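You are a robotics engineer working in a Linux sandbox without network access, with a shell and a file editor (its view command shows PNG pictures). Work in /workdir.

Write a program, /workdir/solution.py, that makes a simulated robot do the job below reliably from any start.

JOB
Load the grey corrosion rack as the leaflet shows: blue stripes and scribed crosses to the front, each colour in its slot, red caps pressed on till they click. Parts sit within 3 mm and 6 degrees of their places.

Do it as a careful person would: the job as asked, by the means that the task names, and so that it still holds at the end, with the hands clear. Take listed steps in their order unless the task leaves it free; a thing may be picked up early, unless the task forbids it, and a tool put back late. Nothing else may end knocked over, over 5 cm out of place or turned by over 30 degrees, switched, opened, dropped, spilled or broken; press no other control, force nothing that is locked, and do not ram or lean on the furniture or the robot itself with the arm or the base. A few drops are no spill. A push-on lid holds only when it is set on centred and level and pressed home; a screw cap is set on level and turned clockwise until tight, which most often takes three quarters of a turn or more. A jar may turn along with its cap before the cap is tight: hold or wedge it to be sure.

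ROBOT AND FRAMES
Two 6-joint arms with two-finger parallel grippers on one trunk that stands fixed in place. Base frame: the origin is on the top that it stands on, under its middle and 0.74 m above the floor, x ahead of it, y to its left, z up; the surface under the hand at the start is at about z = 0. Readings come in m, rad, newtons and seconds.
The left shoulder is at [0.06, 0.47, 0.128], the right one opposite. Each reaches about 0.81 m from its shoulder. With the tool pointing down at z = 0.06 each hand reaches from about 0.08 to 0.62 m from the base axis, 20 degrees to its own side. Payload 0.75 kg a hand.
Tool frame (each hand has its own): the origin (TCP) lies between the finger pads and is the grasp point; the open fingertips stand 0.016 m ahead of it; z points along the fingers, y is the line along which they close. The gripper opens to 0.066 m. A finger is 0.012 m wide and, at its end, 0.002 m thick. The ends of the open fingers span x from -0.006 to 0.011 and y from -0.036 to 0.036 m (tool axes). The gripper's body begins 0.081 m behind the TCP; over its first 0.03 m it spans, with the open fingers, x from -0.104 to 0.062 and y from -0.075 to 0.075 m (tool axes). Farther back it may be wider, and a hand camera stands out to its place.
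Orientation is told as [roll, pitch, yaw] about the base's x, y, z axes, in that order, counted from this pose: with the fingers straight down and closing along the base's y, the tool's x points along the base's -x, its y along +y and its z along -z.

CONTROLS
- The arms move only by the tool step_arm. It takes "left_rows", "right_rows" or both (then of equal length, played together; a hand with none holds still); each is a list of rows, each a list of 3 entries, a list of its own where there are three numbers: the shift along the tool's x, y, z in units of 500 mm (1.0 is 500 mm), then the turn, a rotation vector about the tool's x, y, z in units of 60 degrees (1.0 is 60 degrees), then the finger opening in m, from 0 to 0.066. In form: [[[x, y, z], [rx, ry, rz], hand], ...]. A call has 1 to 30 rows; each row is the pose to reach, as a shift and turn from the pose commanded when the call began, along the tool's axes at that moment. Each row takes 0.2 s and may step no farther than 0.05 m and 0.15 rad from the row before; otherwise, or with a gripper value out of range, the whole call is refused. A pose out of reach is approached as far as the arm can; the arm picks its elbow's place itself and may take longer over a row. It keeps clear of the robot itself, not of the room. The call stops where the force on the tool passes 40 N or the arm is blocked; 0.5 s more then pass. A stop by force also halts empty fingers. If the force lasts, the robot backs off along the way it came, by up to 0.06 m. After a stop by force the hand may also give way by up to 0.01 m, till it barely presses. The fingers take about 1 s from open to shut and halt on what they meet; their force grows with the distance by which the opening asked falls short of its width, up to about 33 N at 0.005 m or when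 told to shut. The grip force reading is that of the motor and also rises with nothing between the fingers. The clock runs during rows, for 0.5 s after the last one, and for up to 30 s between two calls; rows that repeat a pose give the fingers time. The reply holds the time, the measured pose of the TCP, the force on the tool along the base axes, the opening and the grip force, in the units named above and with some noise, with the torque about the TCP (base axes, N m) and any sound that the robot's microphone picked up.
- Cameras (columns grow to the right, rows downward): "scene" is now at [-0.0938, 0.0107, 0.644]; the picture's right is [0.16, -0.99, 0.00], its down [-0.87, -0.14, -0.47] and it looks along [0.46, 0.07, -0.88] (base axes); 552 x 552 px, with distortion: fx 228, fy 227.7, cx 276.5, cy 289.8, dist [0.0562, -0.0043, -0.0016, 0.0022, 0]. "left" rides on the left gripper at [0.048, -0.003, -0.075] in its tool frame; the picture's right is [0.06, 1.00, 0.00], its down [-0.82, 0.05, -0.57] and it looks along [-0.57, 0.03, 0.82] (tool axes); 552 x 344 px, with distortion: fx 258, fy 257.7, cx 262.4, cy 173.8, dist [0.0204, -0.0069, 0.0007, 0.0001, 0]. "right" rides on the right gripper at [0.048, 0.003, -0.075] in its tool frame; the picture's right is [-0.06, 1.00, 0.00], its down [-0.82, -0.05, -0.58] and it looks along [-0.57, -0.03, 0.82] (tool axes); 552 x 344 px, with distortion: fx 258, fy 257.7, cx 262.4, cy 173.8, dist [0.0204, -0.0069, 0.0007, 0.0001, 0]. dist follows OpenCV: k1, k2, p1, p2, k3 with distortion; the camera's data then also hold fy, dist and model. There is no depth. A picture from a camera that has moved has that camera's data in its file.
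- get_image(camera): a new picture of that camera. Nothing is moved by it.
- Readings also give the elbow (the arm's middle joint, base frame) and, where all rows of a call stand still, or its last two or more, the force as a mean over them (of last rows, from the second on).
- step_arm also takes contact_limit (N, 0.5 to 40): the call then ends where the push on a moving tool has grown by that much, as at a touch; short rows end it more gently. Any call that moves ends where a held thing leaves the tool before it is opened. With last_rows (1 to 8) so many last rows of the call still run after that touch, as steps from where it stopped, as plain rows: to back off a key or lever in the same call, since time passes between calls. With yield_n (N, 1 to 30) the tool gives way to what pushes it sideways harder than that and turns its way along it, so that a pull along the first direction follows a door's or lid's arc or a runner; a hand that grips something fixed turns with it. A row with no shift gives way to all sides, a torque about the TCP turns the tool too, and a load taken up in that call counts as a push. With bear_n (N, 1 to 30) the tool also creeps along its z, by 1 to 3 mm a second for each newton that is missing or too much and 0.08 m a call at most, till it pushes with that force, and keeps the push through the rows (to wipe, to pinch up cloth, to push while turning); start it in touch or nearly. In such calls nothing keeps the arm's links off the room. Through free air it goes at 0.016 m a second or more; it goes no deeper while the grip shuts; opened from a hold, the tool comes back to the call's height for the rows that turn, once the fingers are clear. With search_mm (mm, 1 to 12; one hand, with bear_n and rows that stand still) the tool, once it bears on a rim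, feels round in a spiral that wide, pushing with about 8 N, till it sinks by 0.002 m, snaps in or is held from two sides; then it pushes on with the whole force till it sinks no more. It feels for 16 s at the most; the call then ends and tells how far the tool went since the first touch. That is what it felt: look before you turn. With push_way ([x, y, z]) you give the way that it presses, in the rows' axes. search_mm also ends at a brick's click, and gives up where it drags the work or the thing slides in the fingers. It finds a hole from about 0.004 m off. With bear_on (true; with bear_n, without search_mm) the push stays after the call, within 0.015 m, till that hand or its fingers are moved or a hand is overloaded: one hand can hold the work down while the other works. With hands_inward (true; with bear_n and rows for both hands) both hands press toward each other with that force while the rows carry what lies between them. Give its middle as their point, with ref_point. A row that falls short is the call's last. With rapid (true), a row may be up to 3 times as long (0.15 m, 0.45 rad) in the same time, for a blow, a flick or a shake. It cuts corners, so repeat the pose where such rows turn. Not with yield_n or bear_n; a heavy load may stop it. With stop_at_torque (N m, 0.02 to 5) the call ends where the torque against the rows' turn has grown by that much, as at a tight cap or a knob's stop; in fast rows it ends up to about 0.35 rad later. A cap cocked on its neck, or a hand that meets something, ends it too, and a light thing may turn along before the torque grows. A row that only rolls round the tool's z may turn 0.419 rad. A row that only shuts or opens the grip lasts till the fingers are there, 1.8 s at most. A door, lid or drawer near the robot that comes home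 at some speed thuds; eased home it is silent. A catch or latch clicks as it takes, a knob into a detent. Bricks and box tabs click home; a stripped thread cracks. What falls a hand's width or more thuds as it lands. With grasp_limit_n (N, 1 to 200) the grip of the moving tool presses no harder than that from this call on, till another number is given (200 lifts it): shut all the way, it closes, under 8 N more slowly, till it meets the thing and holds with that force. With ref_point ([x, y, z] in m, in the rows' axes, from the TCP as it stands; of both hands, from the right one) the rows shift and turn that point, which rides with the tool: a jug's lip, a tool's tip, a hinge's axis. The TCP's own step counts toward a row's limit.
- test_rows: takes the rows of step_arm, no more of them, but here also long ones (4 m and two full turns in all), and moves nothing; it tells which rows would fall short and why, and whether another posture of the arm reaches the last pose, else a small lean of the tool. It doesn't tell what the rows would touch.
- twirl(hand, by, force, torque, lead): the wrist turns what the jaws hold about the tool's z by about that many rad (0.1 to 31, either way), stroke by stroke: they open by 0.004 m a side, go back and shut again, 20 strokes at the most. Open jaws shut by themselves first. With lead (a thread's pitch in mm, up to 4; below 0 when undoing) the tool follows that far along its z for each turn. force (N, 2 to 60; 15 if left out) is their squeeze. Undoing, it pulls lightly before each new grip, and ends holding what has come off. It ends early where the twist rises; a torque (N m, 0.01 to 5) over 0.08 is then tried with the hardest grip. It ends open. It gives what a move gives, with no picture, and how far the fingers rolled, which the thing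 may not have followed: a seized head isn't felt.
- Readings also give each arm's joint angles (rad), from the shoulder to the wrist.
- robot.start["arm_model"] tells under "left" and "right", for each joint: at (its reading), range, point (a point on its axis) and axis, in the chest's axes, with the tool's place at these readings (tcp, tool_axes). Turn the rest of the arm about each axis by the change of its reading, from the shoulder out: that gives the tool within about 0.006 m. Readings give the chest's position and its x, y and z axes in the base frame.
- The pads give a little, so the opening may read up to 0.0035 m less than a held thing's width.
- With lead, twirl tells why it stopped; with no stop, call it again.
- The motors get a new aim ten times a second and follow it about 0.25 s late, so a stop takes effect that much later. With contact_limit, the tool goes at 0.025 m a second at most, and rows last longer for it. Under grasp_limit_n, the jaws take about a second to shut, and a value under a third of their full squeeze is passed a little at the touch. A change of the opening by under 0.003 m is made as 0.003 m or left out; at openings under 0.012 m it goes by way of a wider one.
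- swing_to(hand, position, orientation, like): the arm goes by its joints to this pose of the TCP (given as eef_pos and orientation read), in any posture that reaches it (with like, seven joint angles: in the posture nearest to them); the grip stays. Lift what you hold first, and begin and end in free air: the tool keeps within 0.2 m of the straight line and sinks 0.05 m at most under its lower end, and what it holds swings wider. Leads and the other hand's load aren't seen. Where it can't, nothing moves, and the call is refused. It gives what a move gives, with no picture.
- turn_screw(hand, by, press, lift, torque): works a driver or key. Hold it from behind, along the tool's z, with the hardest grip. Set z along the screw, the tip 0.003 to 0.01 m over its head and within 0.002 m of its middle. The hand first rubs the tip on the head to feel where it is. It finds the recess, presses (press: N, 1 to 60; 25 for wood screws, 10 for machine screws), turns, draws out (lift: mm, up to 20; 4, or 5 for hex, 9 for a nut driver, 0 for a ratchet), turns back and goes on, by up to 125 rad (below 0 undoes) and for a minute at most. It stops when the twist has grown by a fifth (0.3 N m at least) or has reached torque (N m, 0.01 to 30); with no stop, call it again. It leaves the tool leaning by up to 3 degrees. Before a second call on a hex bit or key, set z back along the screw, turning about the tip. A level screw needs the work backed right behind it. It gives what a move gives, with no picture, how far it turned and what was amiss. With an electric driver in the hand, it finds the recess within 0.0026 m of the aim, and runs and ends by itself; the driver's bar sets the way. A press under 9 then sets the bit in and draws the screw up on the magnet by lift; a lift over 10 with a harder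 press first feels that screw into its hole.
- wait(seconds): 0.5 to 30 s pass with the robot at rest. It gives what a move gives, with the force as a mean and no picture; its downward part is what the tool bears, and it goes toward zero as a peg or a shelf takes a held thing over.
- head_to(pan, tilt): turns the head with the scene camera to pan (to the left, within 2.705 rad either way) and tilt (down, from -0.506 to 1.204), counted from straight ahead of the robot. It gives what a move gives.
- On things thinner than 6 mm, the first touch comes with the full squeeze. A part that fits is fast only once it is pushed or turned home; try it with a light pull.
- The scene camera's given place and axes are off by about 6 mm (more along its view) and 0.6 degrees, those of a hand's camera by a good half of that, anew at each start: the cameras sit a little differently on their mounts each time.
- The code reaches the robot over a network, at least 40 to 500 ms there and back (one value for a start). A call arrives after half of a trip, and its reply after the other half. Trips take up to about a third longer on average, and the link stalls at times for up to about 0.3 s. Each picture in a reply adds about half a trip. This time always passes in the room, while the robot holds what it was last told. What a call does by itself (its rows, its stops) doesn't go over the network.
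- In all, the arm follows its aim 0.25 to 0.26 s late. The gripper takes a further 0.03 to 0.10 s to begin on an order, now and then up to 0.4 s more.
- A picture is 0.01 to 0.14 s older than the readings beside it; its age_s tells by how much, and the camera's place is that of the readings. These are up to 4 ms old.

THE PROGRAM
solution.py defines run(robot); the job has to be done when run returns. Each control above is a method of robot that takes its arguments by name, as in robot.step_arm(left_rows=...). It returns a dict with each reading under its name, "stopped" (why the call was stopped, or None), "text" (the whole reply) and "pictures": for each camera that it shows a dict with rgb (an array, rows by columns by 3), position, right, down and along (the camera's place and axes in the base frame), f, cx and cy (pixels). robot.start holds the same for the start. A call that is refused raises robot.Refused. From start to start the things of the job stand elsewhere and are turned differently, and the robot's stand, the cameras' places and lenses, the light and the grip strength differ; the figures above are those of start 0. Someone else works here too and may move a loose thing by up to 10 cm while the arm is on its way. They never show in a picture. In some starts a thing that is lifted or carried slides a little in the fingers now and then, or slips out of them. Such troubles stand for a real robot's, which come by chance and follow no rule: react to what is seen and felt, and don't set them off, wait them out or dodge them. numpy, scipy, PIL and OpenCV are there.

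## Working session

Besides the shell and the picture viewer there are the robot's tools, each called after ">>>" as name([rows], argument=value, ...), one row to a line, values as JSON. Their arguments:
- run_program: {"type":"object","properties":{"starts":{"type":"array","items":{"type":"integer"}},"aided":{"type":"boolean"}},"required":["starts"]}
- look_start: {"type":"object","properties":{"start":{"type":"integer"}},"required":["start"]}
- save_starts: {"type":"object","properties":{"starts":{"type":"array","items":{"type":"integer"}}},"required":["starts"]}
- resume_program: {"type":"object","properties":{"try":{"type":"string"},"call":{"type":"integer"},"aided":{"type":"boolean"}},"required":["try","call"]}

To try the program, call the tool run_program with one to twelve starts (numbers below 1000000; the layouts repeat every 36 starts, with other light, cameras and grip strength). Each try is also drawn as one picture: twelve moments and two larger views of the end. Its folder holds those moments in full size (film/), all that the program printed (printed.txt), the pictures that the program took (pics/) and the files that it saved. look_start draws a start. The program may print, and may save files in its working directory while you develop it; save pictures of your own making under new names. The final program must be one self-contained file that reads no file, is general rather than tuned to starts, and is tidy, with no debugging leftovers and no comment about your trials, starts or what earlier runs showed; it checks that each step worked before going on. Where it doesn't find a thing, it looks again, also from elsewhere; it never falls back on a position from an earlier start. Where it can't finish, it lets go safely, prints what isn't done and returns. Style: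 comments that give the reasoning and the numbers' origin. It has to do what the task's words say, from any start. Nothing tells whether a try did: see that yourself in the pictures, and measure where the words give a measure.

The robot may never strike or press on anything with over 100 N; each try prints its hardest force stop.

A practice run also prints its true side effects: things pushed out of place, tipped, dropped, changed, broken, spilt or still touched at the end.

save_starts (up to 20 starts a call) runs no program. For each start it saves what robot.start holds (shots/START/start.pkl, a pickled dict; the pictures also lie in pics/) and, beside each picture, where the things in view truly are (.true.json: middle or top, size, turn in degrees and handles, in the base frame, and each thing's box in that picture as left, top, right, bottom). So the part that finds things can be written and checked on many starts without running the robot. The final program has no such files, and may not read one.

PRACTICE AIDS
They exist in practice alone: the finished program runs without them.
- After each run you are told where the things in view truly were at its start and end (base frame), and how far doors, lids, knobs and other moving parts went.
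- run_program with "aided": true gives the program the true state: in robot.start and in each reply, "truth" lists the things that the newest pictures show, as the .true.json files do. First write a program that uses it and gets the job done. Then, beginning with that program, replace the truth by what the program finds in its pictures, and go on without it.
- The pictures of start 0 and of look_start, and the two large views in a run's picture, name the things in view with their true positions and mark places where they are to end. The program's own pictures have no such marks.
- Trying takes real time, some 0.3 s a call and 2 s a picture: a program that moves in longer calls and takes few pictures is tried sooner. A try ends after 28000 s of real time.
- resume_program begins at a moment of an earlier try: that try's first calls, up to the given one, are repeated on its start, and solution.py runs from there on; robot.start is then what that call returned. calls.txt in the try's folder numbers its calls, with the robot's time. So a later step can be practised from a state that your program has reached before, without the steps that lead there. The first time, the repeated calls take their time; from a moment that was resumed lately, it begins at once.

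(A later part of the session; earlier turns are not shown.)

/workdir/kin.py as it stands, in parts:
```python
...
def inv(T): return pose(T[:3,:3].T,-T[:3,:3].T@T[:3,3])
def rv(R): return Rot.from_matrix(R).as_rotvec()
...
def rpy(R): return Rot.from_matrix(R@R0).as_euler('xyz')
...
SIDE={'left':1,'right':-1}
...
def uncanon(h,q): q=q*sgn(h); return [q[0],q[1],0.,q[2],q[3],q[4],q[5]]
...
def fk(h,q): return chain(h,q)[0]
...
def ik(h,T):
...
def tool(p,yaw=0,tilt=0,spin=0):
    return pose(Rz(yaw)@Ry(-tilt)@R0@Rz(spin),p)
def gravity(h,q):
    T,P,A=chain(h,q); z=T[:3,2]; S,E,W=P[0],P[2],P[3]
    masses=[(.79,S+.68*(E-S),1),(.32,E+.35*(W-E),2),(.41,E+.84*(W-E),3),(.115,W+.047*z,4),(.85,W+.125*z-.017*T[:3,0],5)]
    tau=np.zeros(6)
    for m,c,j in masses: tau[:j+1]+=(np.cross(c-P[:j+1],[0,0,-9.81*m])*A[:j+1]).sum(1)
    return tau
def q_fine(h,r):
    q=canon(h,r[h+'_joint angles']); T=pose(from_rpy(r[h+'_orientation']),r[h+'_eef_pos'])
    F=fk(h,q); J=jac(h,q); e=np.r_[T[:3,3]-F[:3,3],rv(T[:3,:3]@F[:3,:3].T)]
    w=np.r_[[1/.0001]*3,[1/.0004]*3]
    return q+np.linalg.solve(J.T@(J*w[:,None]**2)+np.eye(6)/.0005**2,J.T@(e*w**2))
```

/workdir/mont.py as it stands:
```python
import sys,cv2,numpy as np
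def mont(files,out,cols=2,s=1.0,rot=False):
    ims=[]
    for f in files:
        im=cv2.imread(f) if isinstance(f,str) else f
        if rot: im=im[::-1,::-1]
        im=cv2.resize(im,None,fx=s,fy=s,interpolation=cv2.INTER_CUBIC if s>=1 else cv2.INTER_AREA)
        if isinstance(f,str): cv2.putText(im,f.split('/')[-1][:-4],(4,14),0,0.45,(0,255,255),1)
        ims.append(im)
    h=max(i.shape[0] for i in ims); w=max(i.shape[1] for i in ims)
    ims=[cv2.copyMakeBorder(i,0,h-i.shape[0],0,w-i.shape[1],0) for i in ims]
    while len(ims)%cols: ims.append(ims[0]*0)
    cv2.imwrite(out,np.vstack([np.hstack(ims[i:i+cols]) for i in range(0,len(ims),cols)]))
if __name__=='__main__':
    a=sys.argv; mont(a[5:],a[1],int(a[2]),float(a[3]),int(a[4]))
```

View /workdir/v/a.png

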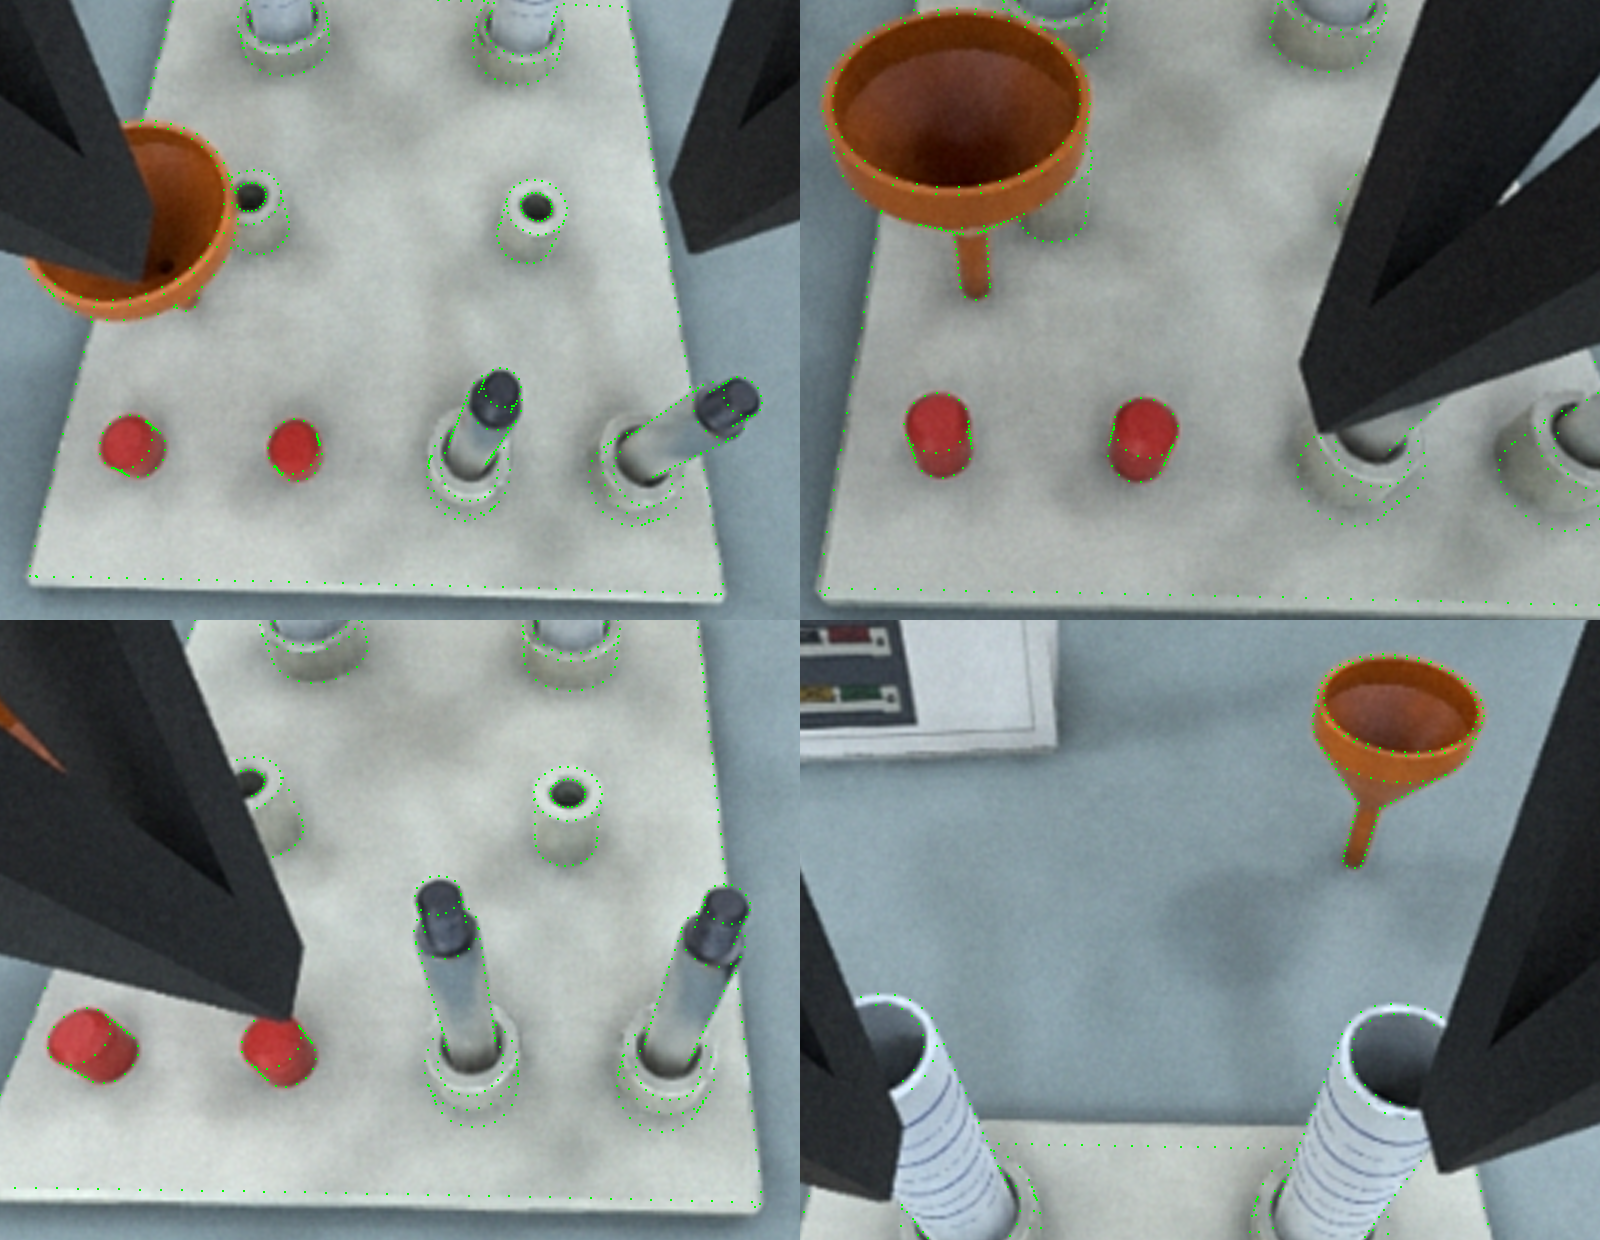

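```bash
cd /workdir
cat > solution.py <<'E'
import sys; sys.path.insert(0,'/workdir')
from kin import *
import pickle,time
def run(robot):
    log=[]; cmd={}; dyn=[]
    def go(h,T):
        q=ik(h,T)
        if not q: print('no ik',T[:3,3]); return False
        try: r=robot.swing_to(hand=h,position=list(T[:3,3]),orientation=list(rpy(T[:3,:3])),like=uncanon(h,q[0]))
        except robot.Refused as e: print('refused',T[:3,3],e); return False
        cmd[h]=q[0]; return True
    def pic(c,tag=''):
        r=robot.wait(seconds=0.5); r.pop('truth',None)
        p=robot.get_image(camera=c)['pictures'][c]
        log.append(dict(tag=tag,cam=c,pic=p,r=r))
    def jstep(dq,n,tag):
        rows={}
        for h in SIDE:
            T=fk(h,cmd[h]); R=[]
            for k in range(n):
                E=inv(T)@fk(h,cmd[h]+dq*(k+1)/n); R.append([list(E[:3,3]/.5),list(rv(E[:3,:3])/(np.pi/3)),.066])
            rows[h+'_rows']=R; cmd[h]=cmd[h]+dq
        dyn.append((tag,dict(cmd),robot.step_arm(**rows)))
    def wait(s): dyn.append(('wait',dict(cmd),robot.wait(seconds=s)))
    for p,t in (((.5,.3,.25),.3),((.25,.4,.25),0),((.5,.2,.22),.8)):
        go('left',tool(p,-.3,t)); go('right',tool(np.array(p)*(1,-1,1),.3,t))
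        for s in (1,-1):
            jstep(s*np.array([.06,.06,-.06,.06,.06,.06]),4,'move')
            for w in ((.5,.5,1,2,4,8,16) if t==.3 else (1,)): wait(w)
        for s in (1,-1):
            for k in range(8): jstep(s*np.array([.002,.005,-.005,.003,.003,.003]),1,'small')
    go('right',tool((.36,-.45,.2)))
    for p,yaw,t in (((.48,.40,.05),0,0),((.5,.40,.05),0,0),((.52,.40,.05),0,0),((.53,.40,.05),0,-.3),((.55,.40,.05),0,-.5),((.56,.40,.06),0,-.6),((.51,.40,.05),-1.57,-.3),((.5,.40,.05),-1.57,-.3),((.52,.40,.05),-1.57,-.3),((.53,.40,.05),-1.57,-.3),((.54,.40,.05),-1.57,-.3)):
        if go('left',tool(p,yaw,t)): pic('left','slot')
    go('left',tool((.45,.4,.2)))
    pickle.dump(log,open('log.pkl','wb')); pickle.dump(dyn,open('dyn.pkl','wb'))
E
```

```text
(no output)
```

>>> run_program(starts=[0])

```text
start 0: the program ran to its end; ended at 211 s after 110 calls; force stops 0; side effects: none; picture: runs/006_start0/film.png
truly, at the start (base frame, m): slotted bar middle [0.429, 0.463, 0.011], turned -95.0 degrees; slotted bar middle [0.513, 0.424, 0.011], turned -92.0 degrees; scribed panel middle [0.277, 0.519, 0.051], turned -68.0 degrees; scribed panel middle [0.218, 0.496, 0.051], turned -68.0 degrees; scribed panel middle [0.322, 0.408, 0.051], turned -68.0 degrees; scribed panel middle [0.262, 0.384, 0.051], turned -68.0 degrees; scribed panel middle [0.344, 0.352, 0.051], turned -68.0 degrees; scribed panel middle [0.284, 0.328, 0.051], turned -68.0 degrees; scribed panel middle [0.299, 0.464, 0.051], turned -68.0 degrees; scribed panel middle [0.24, 0.44, 0.051], turned -68.0 degrees; rod sample middle [0.163, -0.244, 0.057], turned -95.0 degrees; measuring tube middle [0.328, -0.185, 0.06], turned -95.0 degrees; fog funnel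 middle [0.218, -0.155, 0.046], turned 176.0 degrees; rod sample middle [0.159, -0.294, 0.057], turned -95.0 degrees; measuring tube middle [0.32, -0.28, 0.06], turned -95.0 degrees; fog funnel middle [0.475, -0.324, 0.036], turned -47.0 degrees
truly, at the end (base frame, m): slotted bar middle [0.429, 0.463, 0.011], turned -95.0 degrees; slotted bar middle [0.51, 0.425, 0.011], turned -92.0 degrees; scribed panel middle [0.277, 0.519, 0.051], turned -68.0 degrees; scribed panel middle [0.218, 0.496, 0.051], turned -68.0 degrees; scribed panel middle [0.322, 0.408, 0.051], turned -68.0 degrees; scribed panel middle [0.262, 0.384, 0.051], turned -68.0 degrees; scribed panel middle [0.344, 0.352, 0.051], turned -68.0 degrees; scribed panel middle [0.284, 0.328, 0.051], turned -68.0 degrees; scribed panel middle [0.299, 0.464, 0.051], turned -68.0 degrees; scribed panel middle [0.24, 0.44, 0.051], turned -68.0 degrees; rod sample middle [0.163, -0.244, 0.057], turned -95.0 degrees; measuring tube middle [0.328, -0.185, 0.06], turned -95.0 degrees; fog funnel middle [0.218, -0.155, 0.046], turned 176.0 degrees; rod sample middle [0.159, -0.294, 0.057], turned -95.0 degrees; measuring tube middle [0.32, -0.28, 0.06], turned -95.0 degrees; fog funnel middle [0.475, -0.324, 0.036], turned -47.0 degrees
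no ik [0.56 0.4  0.06]
```

```bash
cd /workdir; python3 - <<'E'
from gb import *
D=pickle.load(open('runs/006_start0/dyn.pkl','rb'))
np.set_printoptions(precision=1,suppress=True,linewidth=190)
X={h:[] for h in SIDE}
for i,(tag,cmd,r) in enumerate(D):
    s='%-5s %.1f'%(tag,r['clock'])
    for h in SIDE:
        q=q_fine(h,r); tau=jac(h,q).T@np.r_[r[h+'_ft_force'],r[h+'_wrist_torque']]; g=gravity(h,q)
        s+=' | %s'%((q-cmd[h])*1e3); X[h].append((q-cmd[h],tau,g))
        if h=='right': s+=' tau%s g%s'%(tau,g[1:5])
    if i<32 and i not in(10,12,13,18,20,26,28) or tag=='move': print(s)
for h in SIDE:
    dq,t,g=map(np.array,zip(*X[h]))
    for j in range(6):
        A=np.c_[dq[:,j],g[:,j],np.ones(len(g))]; c=np.linalg.lstsq(A,t[:,j],rcond=None)[0]; print(h,j,c.round(2).tolist(),round(np.std(A@c-t[:,j]),3))
L=pickle.load(open('runs/006_start0/log.pkl','rb'))
mont([e['pic']['rgb'][20:220,130:400,::-1] for e in L],'v/a.png',4,1.6,True)
E
```

```text
move  5.2 | [-2.6  3.3 12.9 -5.3  1.2 -1.2] | [ 2.6  3.5 17.  -7.3 -2.8  3.5] tau[-0.3  1.3  3.4 -0.3  2.1 -0. ] g[ 7.4  4.5 -0.   0.4]
wait  6.7 | [-2.   5.4 10.8 -5.2  0.9 -0.9] | [ 2.5  3.9 15.7 -7.4 -2.6  4.6] tau[-0.2  0.7  2.7 -0.2  1.8 -0. ] g[ 7.4  4.5 -0.   0.4]
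wait  8.1 | [-2.   5.9  9.6 -5.2  1.4 -0.8] | [ 2.3  3.8 15.5 -6.4 -3.2  4.4] tau[ 0.2  0.6  2.6 -0.   1.7 -0. ] g[ 7.4  4.5 -0.   0.4]
wait  10.1 | [-2.2  6.3  8.7 -4.   2.3 -1. ] | [ 2.4  4.1 14.8 -6.4 -2.9  4.4] tau[-0.2  0.5  1.9 -0.2  1.2 -0. ] g[ 7.4  4.5 -0.   0.4]
wait  13.1 | [-2.1  6.9  7.5 -4.   1.8 -1. ] | [ 2.6  5.  13.2 -6.3 -2.4  4.6] tau[ 0.3  0.2  1.5  0.   1.  -0. ] g[ 7.4  4.5 -0.   0.4]
wait  18.1 | [-2.1  7.5  6.6 -4.   2.2 -1. ] | [ 3.2  5.5 12.3 -6.5 -1.7  5.7] tau[-0.2  0.2  1.3 -0.2  0.9 -0.1] g[ 7.5  4.5 -0.   0.4]
wait  27.1 | [-2.1  9.5  4.7 -3.6  3.3 -0.9] | [ 3.3  6.9 10.6 -6.5 -1.3  5.8] tau[-0.7 -0.2  0.7 -0.3  0.6 -0. ] g[ 7.5  4.5 -0.   0.4]
wait  44.1 | [-1.4 10.9  4.2 -4.1  2.7  0.2] | [ 3.4  8.7  9.3 -5.9 -0.2  5.9] tau[ 0.2 -0.4  0.   0.   0.2 -0. ] g[ 7.5  4.5 -0.   0.4]
move  46.0 | [-1.4 30.1  0.2  4.4  8.7 -2.6] | [-0.1 24.6 10.2  4.4 -1.7  1.1] tau[ 0.2 -0.5 -3.6  0.1 -2.6  0. ] g[7.3 4.6 0.  0.4]
wait  47.6 | [-1.5 28.7  1.6  4.4  7.5 -2.7] | [-0.3 23.9 11.3  0.5 -1.6  1.5] tau[-0.3 -0.  -2.8 -0.  -2.2  0. ] g[7.2 4.6 0.  0.4]
wait  51.1 | [-1.7 26.8  3.6  4.4  6.5 -2.8] | [ 0.2 22.1 12.3  0.1 -2.1  0.6] tau[ 0.4 -0.  -2.1  0.2 -1.7 -0. ] g[7.2 4.6 0.  0.4]
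wait  68.1 | [-1.9 22.   4.7  3.4  6.7 -2.7] | [ 1.1 16.1 15.4 -1.2 -2.3  1.3] tau[ 0.3  0.5 -1.   0.2 -1.   0. ] g[7.2 4.6 0.  0.4]
wait  85.2 | [-1.7 17.9  6.5  2.7  5.8 -2.5] | [ 1.  13.  15.8 -1.3 -1.8  1.2] tau[-0.3  0.5 -0.2 -0.1 -0.4 -0. ] g[7.2 4.6 0.  0.4]
small 86.4 | [-2.9 12.7 11.3 -0.   2.  -5.6] | [-0.8  7.4 15.2 -2.7  2.6 -1.9] tau[ 0.3  0.9  2.9  0.1  1.8 -0. ] g[7.2 4.6 0.  0.4]
small 87.5 | [-0.5  6.6 14.4 -2.7 -0.3  3.3] | [-0.2  4.1 16.6 -5.1  1.3 -1.4] tau[ 0.1  0.6  2.9  0.1  2.1 -0. ] g[7.2 4.6 0.  0.4]
small 90.0 | [-1.6  3.  16.7 -2.3 -3.  -1. ] | [-0.8  2.8 17.9 -0.2 -3.5 -4.3] tau[ 0.   1.   3.2 -0.1  2.1 -0.1] g[7.2 4.6 0.  0.4]
small 92.4 | [-0.6  0.7 19.7 -3.6 -7.5 -1.4] | [-1.8  3.3 17.1 -3.9  1.1 -6. ] tau[ 0.2  1.2  3.4  0.1  2.1 -0. ] g[7.3 4.6 0.  0.4]
small 93.6 | [-0.5  6.  10.6 -4.7  2.6 -2.4] | [-0.6  4.3 17.4 -6.3 -1.7 -6. ] tau[-0.   0.9  3.3 -0.1  2.1 -0.1] g[7.3 4.6 0.  0.4]
small 94.8 | [-0.8  4.2 13.6 -2.6  0.  -4.2] | [-2.   1.1 20.7 -3.2 -4.6  0.9] tau[-0.4  0.4  2.3 -0.2  1.8  0. ] g[7.3 4.6 0.  0.4]
small 96.0 | [ 1.3  9.4  8.5  1.2  4.9 -1.2] | [ 0.6  7.4 13.9  0.6 -0.6  2.2] tau[ 0.1  1.1  3.1 -0.   1.9 -0. ] g[7.3 4.6 0.  0.4]
small 97.2 | [ 2.6 14.7  2.5  2.6  6.6  0.8] | [ 2.8 12.9  8.6 -0.7  1.3  6.4] tau[-0.1 -0.9 -1.3  0.1 -0.5  0. ] g[7.4 4.6 0.  0.4]
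small 99.6 | [ 2.2 24.6  1.7  4.4  5.1  1.3] | [ 0.2 22.7 -1.8  4.4  7.7 -2.2] tau[ 0.2 -0.4 -1.6  0.2 -1.1  0. ] g[7.4 4.6 0.  0.4]
small 102.0 | [ 1.4 31.7  1.   6.   4.5  1.4] | [ 1.3 31.3 -0.   5.9  2.4  0.3] tau[ 0.3 -0.6 -3.7  0.2 -2.6  0. ] g[7.3 4.6 0.  0.4]
small 103.2 | [ 1.4 34.1 -2.8  3.   6.8  2.9] | [ 1.3 33.4 -4.3  3.6  5.8  1.9] tau[-0.  -0.  -2.9  0.1 -2.3  0. ] g[7.3 4.6 0.  0.4]
small 104.4 | [ 0.5 29.8  4.1  5.  -0.1  4.6] | [ 1.8 31.7 -2.   1.6  6.7  3.3] tau[-0.2 -0.6 -4.1 -0.  -2.9  0. ] g[7.3 4.6 0.  0.4]
move  110.2 | [ 0.3 -5.7 19.3 -6.9 -7.2 -0.2] | [-5.5 -1.4 15.6 -3.4 -4.2 -4.2] tau[ 0.1  0.2  1.7 -0.1  0.5 -0. ] g[ 2.5  4.2 -0.   0.1]
move  114.1 | [ 2.3 14.6 -1.   4.5  6.3  1.9] | [ 0.1 11.9 -2.8  1.2  3.7 -1.9] tau[ 0.1 -0.  -2.   0.1 -0.8 -0. ] g[2.3 4.3 0.  0.1]
move  142.4 | [ 1.4  3.2 14.1 -8.8 -0.8  3.9] | [-0.6  5.3 15.9 -0.2 -2.6  0.6] tau[-0.8  0.4  2.7  0.   1.5 -0. ] g[7.1 4.8 0.3 0.7]
move  146.2 | [ 0.7 32.4 -4.3  3.1 10.6 -2.2] | [ 2.5 31.7 -4.3  8.5 10.9 -2.5] tau[ 0.8  0.8 -2.4 -0.  -1.6  0. ] g[6.9 4.9 0.3 0.7]
left 0 [-23.6, 0.0, -0.06] 0.337
left 1 [-6.64, 0.06, 0.06] 0.45
left 2 [292.55, -0.48, 0.05] 1.157
left 3 [30.96, -0.29, -0.03] 0.121
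left 4 [-218.59, 0.42, 0.14] 1.036
left 5 [-2.08, -4.78, 0.02] 0.037
right 0 [32.55, 0.0, 0.04] 0.347
right 1 [-16.28, 0.08, 0.05] 0.406
right 2 [252.4, -0.13, -1.57] 1.37
right 3 [17.05, -0.09, -0.0] 0.121
right 4 [-216.18, 1.63, -0.57] 1.207
right 5 [4.15, -6.12, 0.01] 0.036
```

View /workdir/v/a.png

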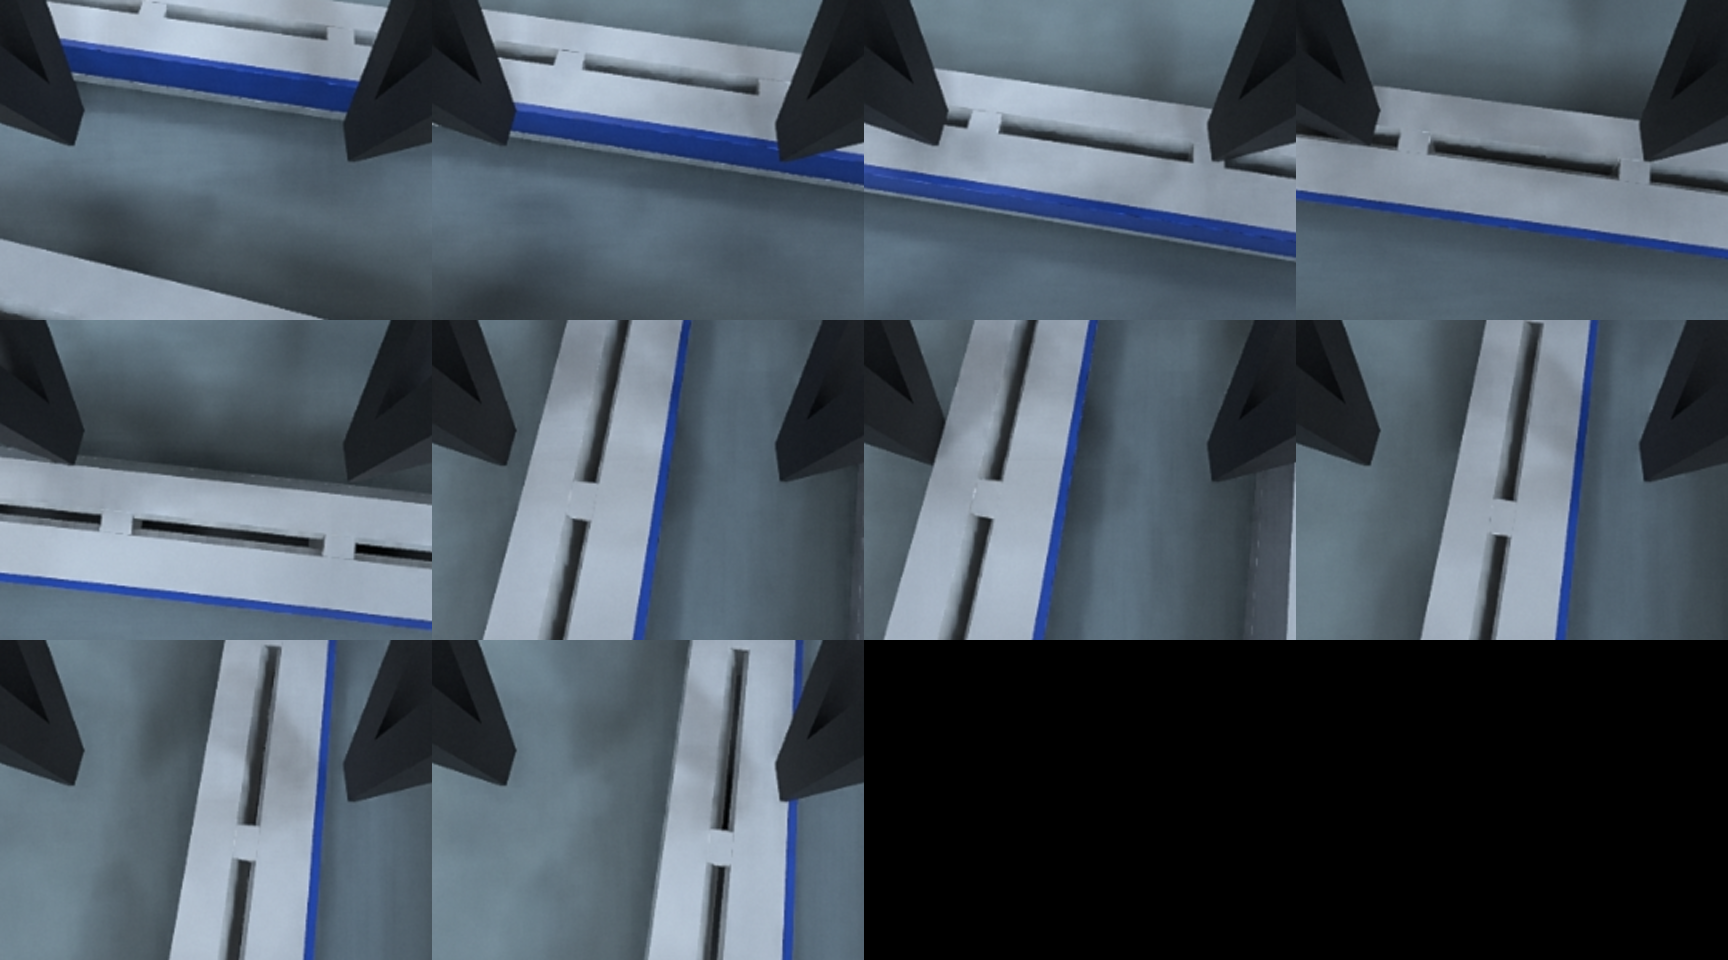

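```bash
cd /workdir; python3 - <<'E'
from gb import *
np.set_printoptions(precision=1,suppress=True,linewidth=190)
L=pickle.load(open('runs/005_start0/log.pkl','rb'))
for e in L[-11:]:
    r=e['r'];h='right'; print(r['clock'],(q_fine(h,r)-ik(h,e['cmd'][h])[0])*1e3,(np.array(r['right_eef_pos'])-e['cmd'][h][:3,3])*1e3,r['right_opening'],r['right_grip_force'])
D=pickle.load(open('runs/006_start0/dyn.pkl','rb'))
for tag,cmd,r in D[36:52]:
    s=''
    for h in SIDE:
        q=q_fine(h,r); T=fk(h,cmd[h]); F=fk(h,q)
        s+=' | %s %s %s'%((q-cmd[h])*1e3,(F[:3,3]-T[:3,3])*1e3,rv(F[:3,:3]@T[:3,:3].T)*1e3)
    print(s)
E
```

```text
363.0 [ 0.  18.1  2.6 -1.3 -5.1  3.1] [ 1.5 -0.1 -6.4] 0.0 25.1
367.5 [ 0.2 17.1  4.3 -1.2 -4.7  3.2] [ 0.9  0.  -6.4] 0.002 0.0
372.0 [ 0.3 16.   4.8 -1.2 -4.1  3.3] [ 0.6  0.  -6.3] 0.006 0.1
376.6 [ 0.1 15.5  4.9 -1.2 -3.7  3.2] [ 0.4 -0.1 -6.1] 0.012 0.1
381.1 [ 0.1 13.9  5.8 -1.2 -3.4  3.2] [ 0.1 -0.1 -5.8] 0.015 0.1
385.8 [-0.1 13.5  5.5 -0.7 -2.2  3.1] [-0.1 -0.1 -5.6] 0.024 0.1
390.4 [-0.1 12.7  5.8 -0.7 -1.8  3.1] [-0.3 -0.1 -5.4] 0.032 0.1
395.1 [-0.4 12.4  6.1 -0.8 -1.7  2.9] [-0.5 -0.3 -5.4] 0.04 0.1
399.8 [-0.4 12.3  6.  -0.1 -1.6  2.9] [-0.5 -0.2 -5.3] 0.05 0.0
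404.4 [-0.4 12.2  5.8 -0.1 -1.4  2.9] [-0.5 -0.2 -5.2] 0.058 0.0
409.1 [-0.7 12.1  5.7 -0.  -1.3  2.8] [-0.5 -0.2 -5.1] 0.066 0.0
 | [ 3.8  6.1  7.1 -0.1  0.6  0.5] [-0.3  0.9 -3.4] [ 4.6 13.1  3.3] | [-1.8  6.5  4.8 -2.5 -1.5 -4.9] [ 0.6 -0.7 -2.7] [-5.7  8.3  2.8]
 | [-0.4  3.1 11.5 -0.5 -0.7 -3.9] [-1.4  0.3 -4. ] [ 4.4 13.2  3.4] | [-4.2  1.2 10.2 -0.6 -4.9 -7.8] [-0.2 -1.1 -3.3] [-2.7  5.8  3.5]
 | [-1.9  1.5 11.8 -3.6 -2.8 -5.8] [-1.6 -0.6 -3.8] [ 0.3 11.   3.5] | [-3.  -3.5 14.7 -3.4 -6.3 -7.6] [-1.1 -1.8 -3.7] [-4.8  3.4  4.2]
 | [-2.2  1.5 12.8 -3.7 -3.   0.8] [-1.7 -0.6 -4.1] [ 0.4 11.9 -3.4] | [-5.6 -0.5 17.5 -0.3 -3.1 -5.5] [-1.8 -2.  -5.1] [-5.  12.8 -0.1]
 | [-2.4  1.8 13.3 -4.4 -2.9 -0.7] [-1.8 -0.8 -4.3] [ 0.  13.  -2.1] | [-5.5 -0.3 17.5 -3.2 -6.  -2.5] [-1.1 -2.3 -5.1] [-6.8  9.3 -3.4]
 | [-3.9  2.2 11.9 -3.5 -0.5 -4.3] [-2.  -0.9 -4. ] [ 1.4 13.9  0. ] | [-6.2 -1.3 15.  -2.1 -2.2 -4. ] [-1.5 -2.4 -4.1] [-5.8  9.9 -2.5]
 | [-1.3  0.4 12.5 -4.6 -0.1 -2.6] [-2.3 -0.4 -3.8] [-0.  13.6  0.8] | [-6.6  0.9 13.8 -1.6 -3.4 -2.9] [-0.8 -2.1 -4.3] [-5.4 10.  -3.9]
 | [-0.3 -1.4 15.9 -6.5 -2.5 -2.1] [-2.7 -0.5 -4.4] [-2.1 13.4  1.1] | [-2.2 -2.2 16.2 -4.5 -6.  -1.3] [-1.2 -1.9 -4.3] [-7.   5.8 -1.5]
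 | [ 1.8  4.1  9.7 -3.5  1.5  1. ] [-1.5  0.2 -3.7] [ 1.8 15.6  0.5] | [-0.   2.4 10.4 -1.5 -3.5  1.8] [-0.6 -0.6 -3.6] [-4.8  8.2 -2.1]
 | [ 2.6  9.5  4.4 -0.4  1.3  3.2] [ 0.3  0.4 -3.2] [ 4.6 14.5 -0.7] | [ 0.1  7.5  5.2  1.5 -0.4  4.9] [ 0.   0.3 -3.1] [-3.1 12.  -4.7]
 | [ 1.1 14.   0.3  2.5  4.3  2.6] [ 1.   0.4 -3. ] [ 8.5 16.8 -1.1] | [ 2.  12.3 -0.2  2.9  2.4  0.7] [ 0.6  1.3 -2.5] [-2.5 14.6  1.6]
 | [-0.6 12.2  2.8  2.2  0.3  1. ] [ 1.  -0.  -3.4] [ 7.2 13.7 -1.4] | [-0.5 15.1 -3.6  3.7  2.8  0.2] [ 1.6  1.3 -2. ] [-1.6 14.6 -0.3]
 | [ 3.1 16.  -0.9  4.4  1.9  3.8] [ 2.1  0.8 -3. ] [ 9.8 14.6 -0.2] | [-1.4 14.8 -1.7  4.9  3.9  1.7] [ 1.   1.1 -2.5] [-1.4 17.6 -2.6]
 | [-3.6 18.7 -1.8  7.4  3.  -0.1] [ 2.1  0.  -3.3] [13.8 16.2 -2.8] | [-4.1 15.   0.1  7.5  4.9 -1.4] [ 0.6  0.9 -3.1] [ 0.1 21.3 -2. ]
 | [-3.3 11.8  4.7  6.9 -0.7  0.8] [ 1.   0.4 -3.8] [11.9 12.4 -3.5] | [ 4.7  9.4  3.8 -1.8 -1.   6.9] [ 0.4  0.8 -3.1] [-6.  10.8 -2.4]
 | [-0.2 16.4  0.7  1.4  1.5  4. ] [ 1.5 -0.3 -3.5] [ 7.7 17.  -4. ] | [ 6.1 12.7  1.   0.4  0.6 10.7] [ 0.7  1.7 -2.9] [-4.7 13.6 -4.6]
```

```bash
cd /workdir; cat > solution.py <<'E'
import sys; sys.path.insert(0,'/workdir')
from kin import *
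np.set_printoptions(precision=1,suppress=True,linewidth=190)
def run(robot):
    h='right'; T=tool((.45,-.47,.25)); q0=ik(h,T)[0]
    robot.swing_to(hand=h,position=list(T[:3,3]),orientation=[0,0,0])
    def seq(name,rows,n,key,**kw):
        out=[]
        for k in range(n):
            r=robot.step_arm(right_rows=rows,**kw); out.append(key(r))
        print(name,np.array(out))
    y=lambda r:(r['right_eef_pos'][1]+.47)*1e3
    row=lambda dy,rz=0:[[0,dy/500,0],[0,0,rz/1047.2],.066]
    seq('0.3mm x1',[row(.3)],24,y)
    seq('0.3mm x3',[row(.3)]*3,16,y)
    seq('2mm x1',[row(-2)],12,y)
    seq('2mm x4',[row(2)]*4,12,y)
    seq('2mm contact',[row(-2)],8,y,contact_limit=30)
    seq('out and back',[row(5),row(0)],10,y)
    seq('rot 1mrad',[row(0,1)],20,lambda r:r['right_orientation'][2]*1e3)
    out=[]
    for k in range(14):
        r=robot.swing_to(hand=h,position=[.45,-.47+.001*k,.25],orientation=[0,0,0]); out.append(y(r))
    print('swing',np.array(out))
E
```

```text
(no output)
```

>>> run_program(starts=[0])

```text
start 0: the program ran to its end; ended at 158 s after 117 calls; force stops 0; side effects: none; picture: runs/007_start0/film.png
truly, at the start (base frame, m): slotted bar middle [0.429, 0.463, 0.011], turned -95.0 degrees; slotted bar middle [0.513, 0.424, 0.011], turned -92.0 degrees; scribed panel middle [0.277, 0.519, 0.051], turned -68.0 degrees; scribed panel middle [0.218, 0.496, 0.051], turned -68.0 degrees; scribed panel middle [0.322, 0.408, 0.051], turned -68.0 degrees; scribed panel middle [0.262, 0.384, 0.051], turned -68.0 degrees; scribed panel middle [0.344, 0.352, 0.051], turned -68.0 degrees; scribed panel middle [0.284, 0.328, 0.051], turned -68.0 degrees; scribed panel middle [0.299, 0.464, 0.051], turned -68.0 degrees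; scribed panel middle [0.24, 0.44, 0.051], turned -68.0 degrees; rod sample middle [0.163, -0.244, 0.057], turned -95.0 degrees; measuring tube middle [0.328, -0.185, 0.06], turned -95.0 degrees; fog funnel middle [0.218, -0.155, 0.046], turned 176.0 degrees; rod sample middle [0.159, -0.294, 0.057], turned -95.0 degrees; measuring tube middle [0.32, -0.28, 0.06], turned -95.0 degrees; fog funnel middle [0.475, -0.324, 0.036], turned -47.0 degrees
truly, at the end (base frame, m): slotted bar middle [0.429, 0.463, 0.011], turned -95.0 degrees; slotted bar middle [0.513, 0.424, 0.011], turned -92.0 degrees; scribed panel middle [0.277, 0.519, 0.051], turned -68.0 degrees; scribed panel middle [0.218, 0.496, 0.051], turned -68.0 degrees; scribed panel middle [0.322, 0.408, 0.051], turned -68.0 degrees; scribed panel middle [0.262, 0.384, 0.051], turned -68.0 degrees; scribed panel middle [0.344, 0.352, 0.051], turned -68.0 degrees; scribed panel middle [0.284, 0.328, 0.051], turned -68.0 degrees; scribed panel middle [0.299, 0.464, 0.051], turned -68.0 degrees; scribed panel middle [0.24, 0.44, 0.051], turned -68.0 degrees; rod sample middle [0.163, -0.244, 0.057], turned -95.0 degrees; measuring tube middle [0.328, -0.185, 0.06], turned -95.0 degrees; fog funnel middle [0.218, -0.155, 0.046], turned 176.0 degrees; rod sample middle [0.159, -0.294, 0.057], turned -95.0 degrees; measuring tube middle [0.32, -0.28, 0.06], turned -95.0 degrees; fog funnel middle [0.475, -0.324, 0.036], turned -47.0 degrees
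0.3mm x1 [-0.9 -0.9 -0.3 -0.3  0.3  0.4  0.4  1.   1.1  1.8  2.1  2.4  2.5  2.5  3.3  3.3  4.   4.   4.1  4.7  4.8  4.8  5.6  6.6]
0.3mm x3 [ 6.6  6.7  7.7  7.7  7.8  7.8  7.9  8.9  8.9  9.   9.  10.1 10.1 10.2 10.2 10.2]
2mm x1 [ 10.2   8.8   6.8   4.4   2.1   0.5  -1.9  -3.9  -5.3  -8.3 -10.6 -11.9]
2mm x4 [-11.9  -9.7  -7.9  -5.6  -3.3  -1.    0.9   3.    5.3   7.4   9.5  10.7]
2mm contact [10.7  8.7  6.5  4.2  2.6  1.  -1.2 -2.4]
out and back [-2.7 -2.4 -2.7 -2.3 -2.9 -2.8 -2.9 -2.7 -2.5 -2.6]
rot 1mrad [  2.   2.   2.   2.  -2.  -4.  -4.  -4.  -4.  -4.  -4.  -4.  -9.  -9.  -9.  -9.  -9. -12. -12. -12.]
swing [-0.9 -0.8  0.1  1.4  1.9  3.6  4.1  5.9  6.3  7.5  8.1  9.6 10.4 11.3]
```

```bash
cd /workdir
cat > solution.py <<'E'
import pickle
def run(robot):
    robot.swing_to(hand='left',position=[.25,.55,.28],orientation=[0,0,0])
    robot.swing_to(hand='right',position=[.25,-.55,.28],orientation=[0,0,0])
    robot.head_to(pan=0,tilt=1.0)
    robot.wait(seconds=.5)
    r=robot.get_image(camera='scene')
    pickle.dump(r,open('scene.pkl','wb'))
E
```

```text
(no output)
```

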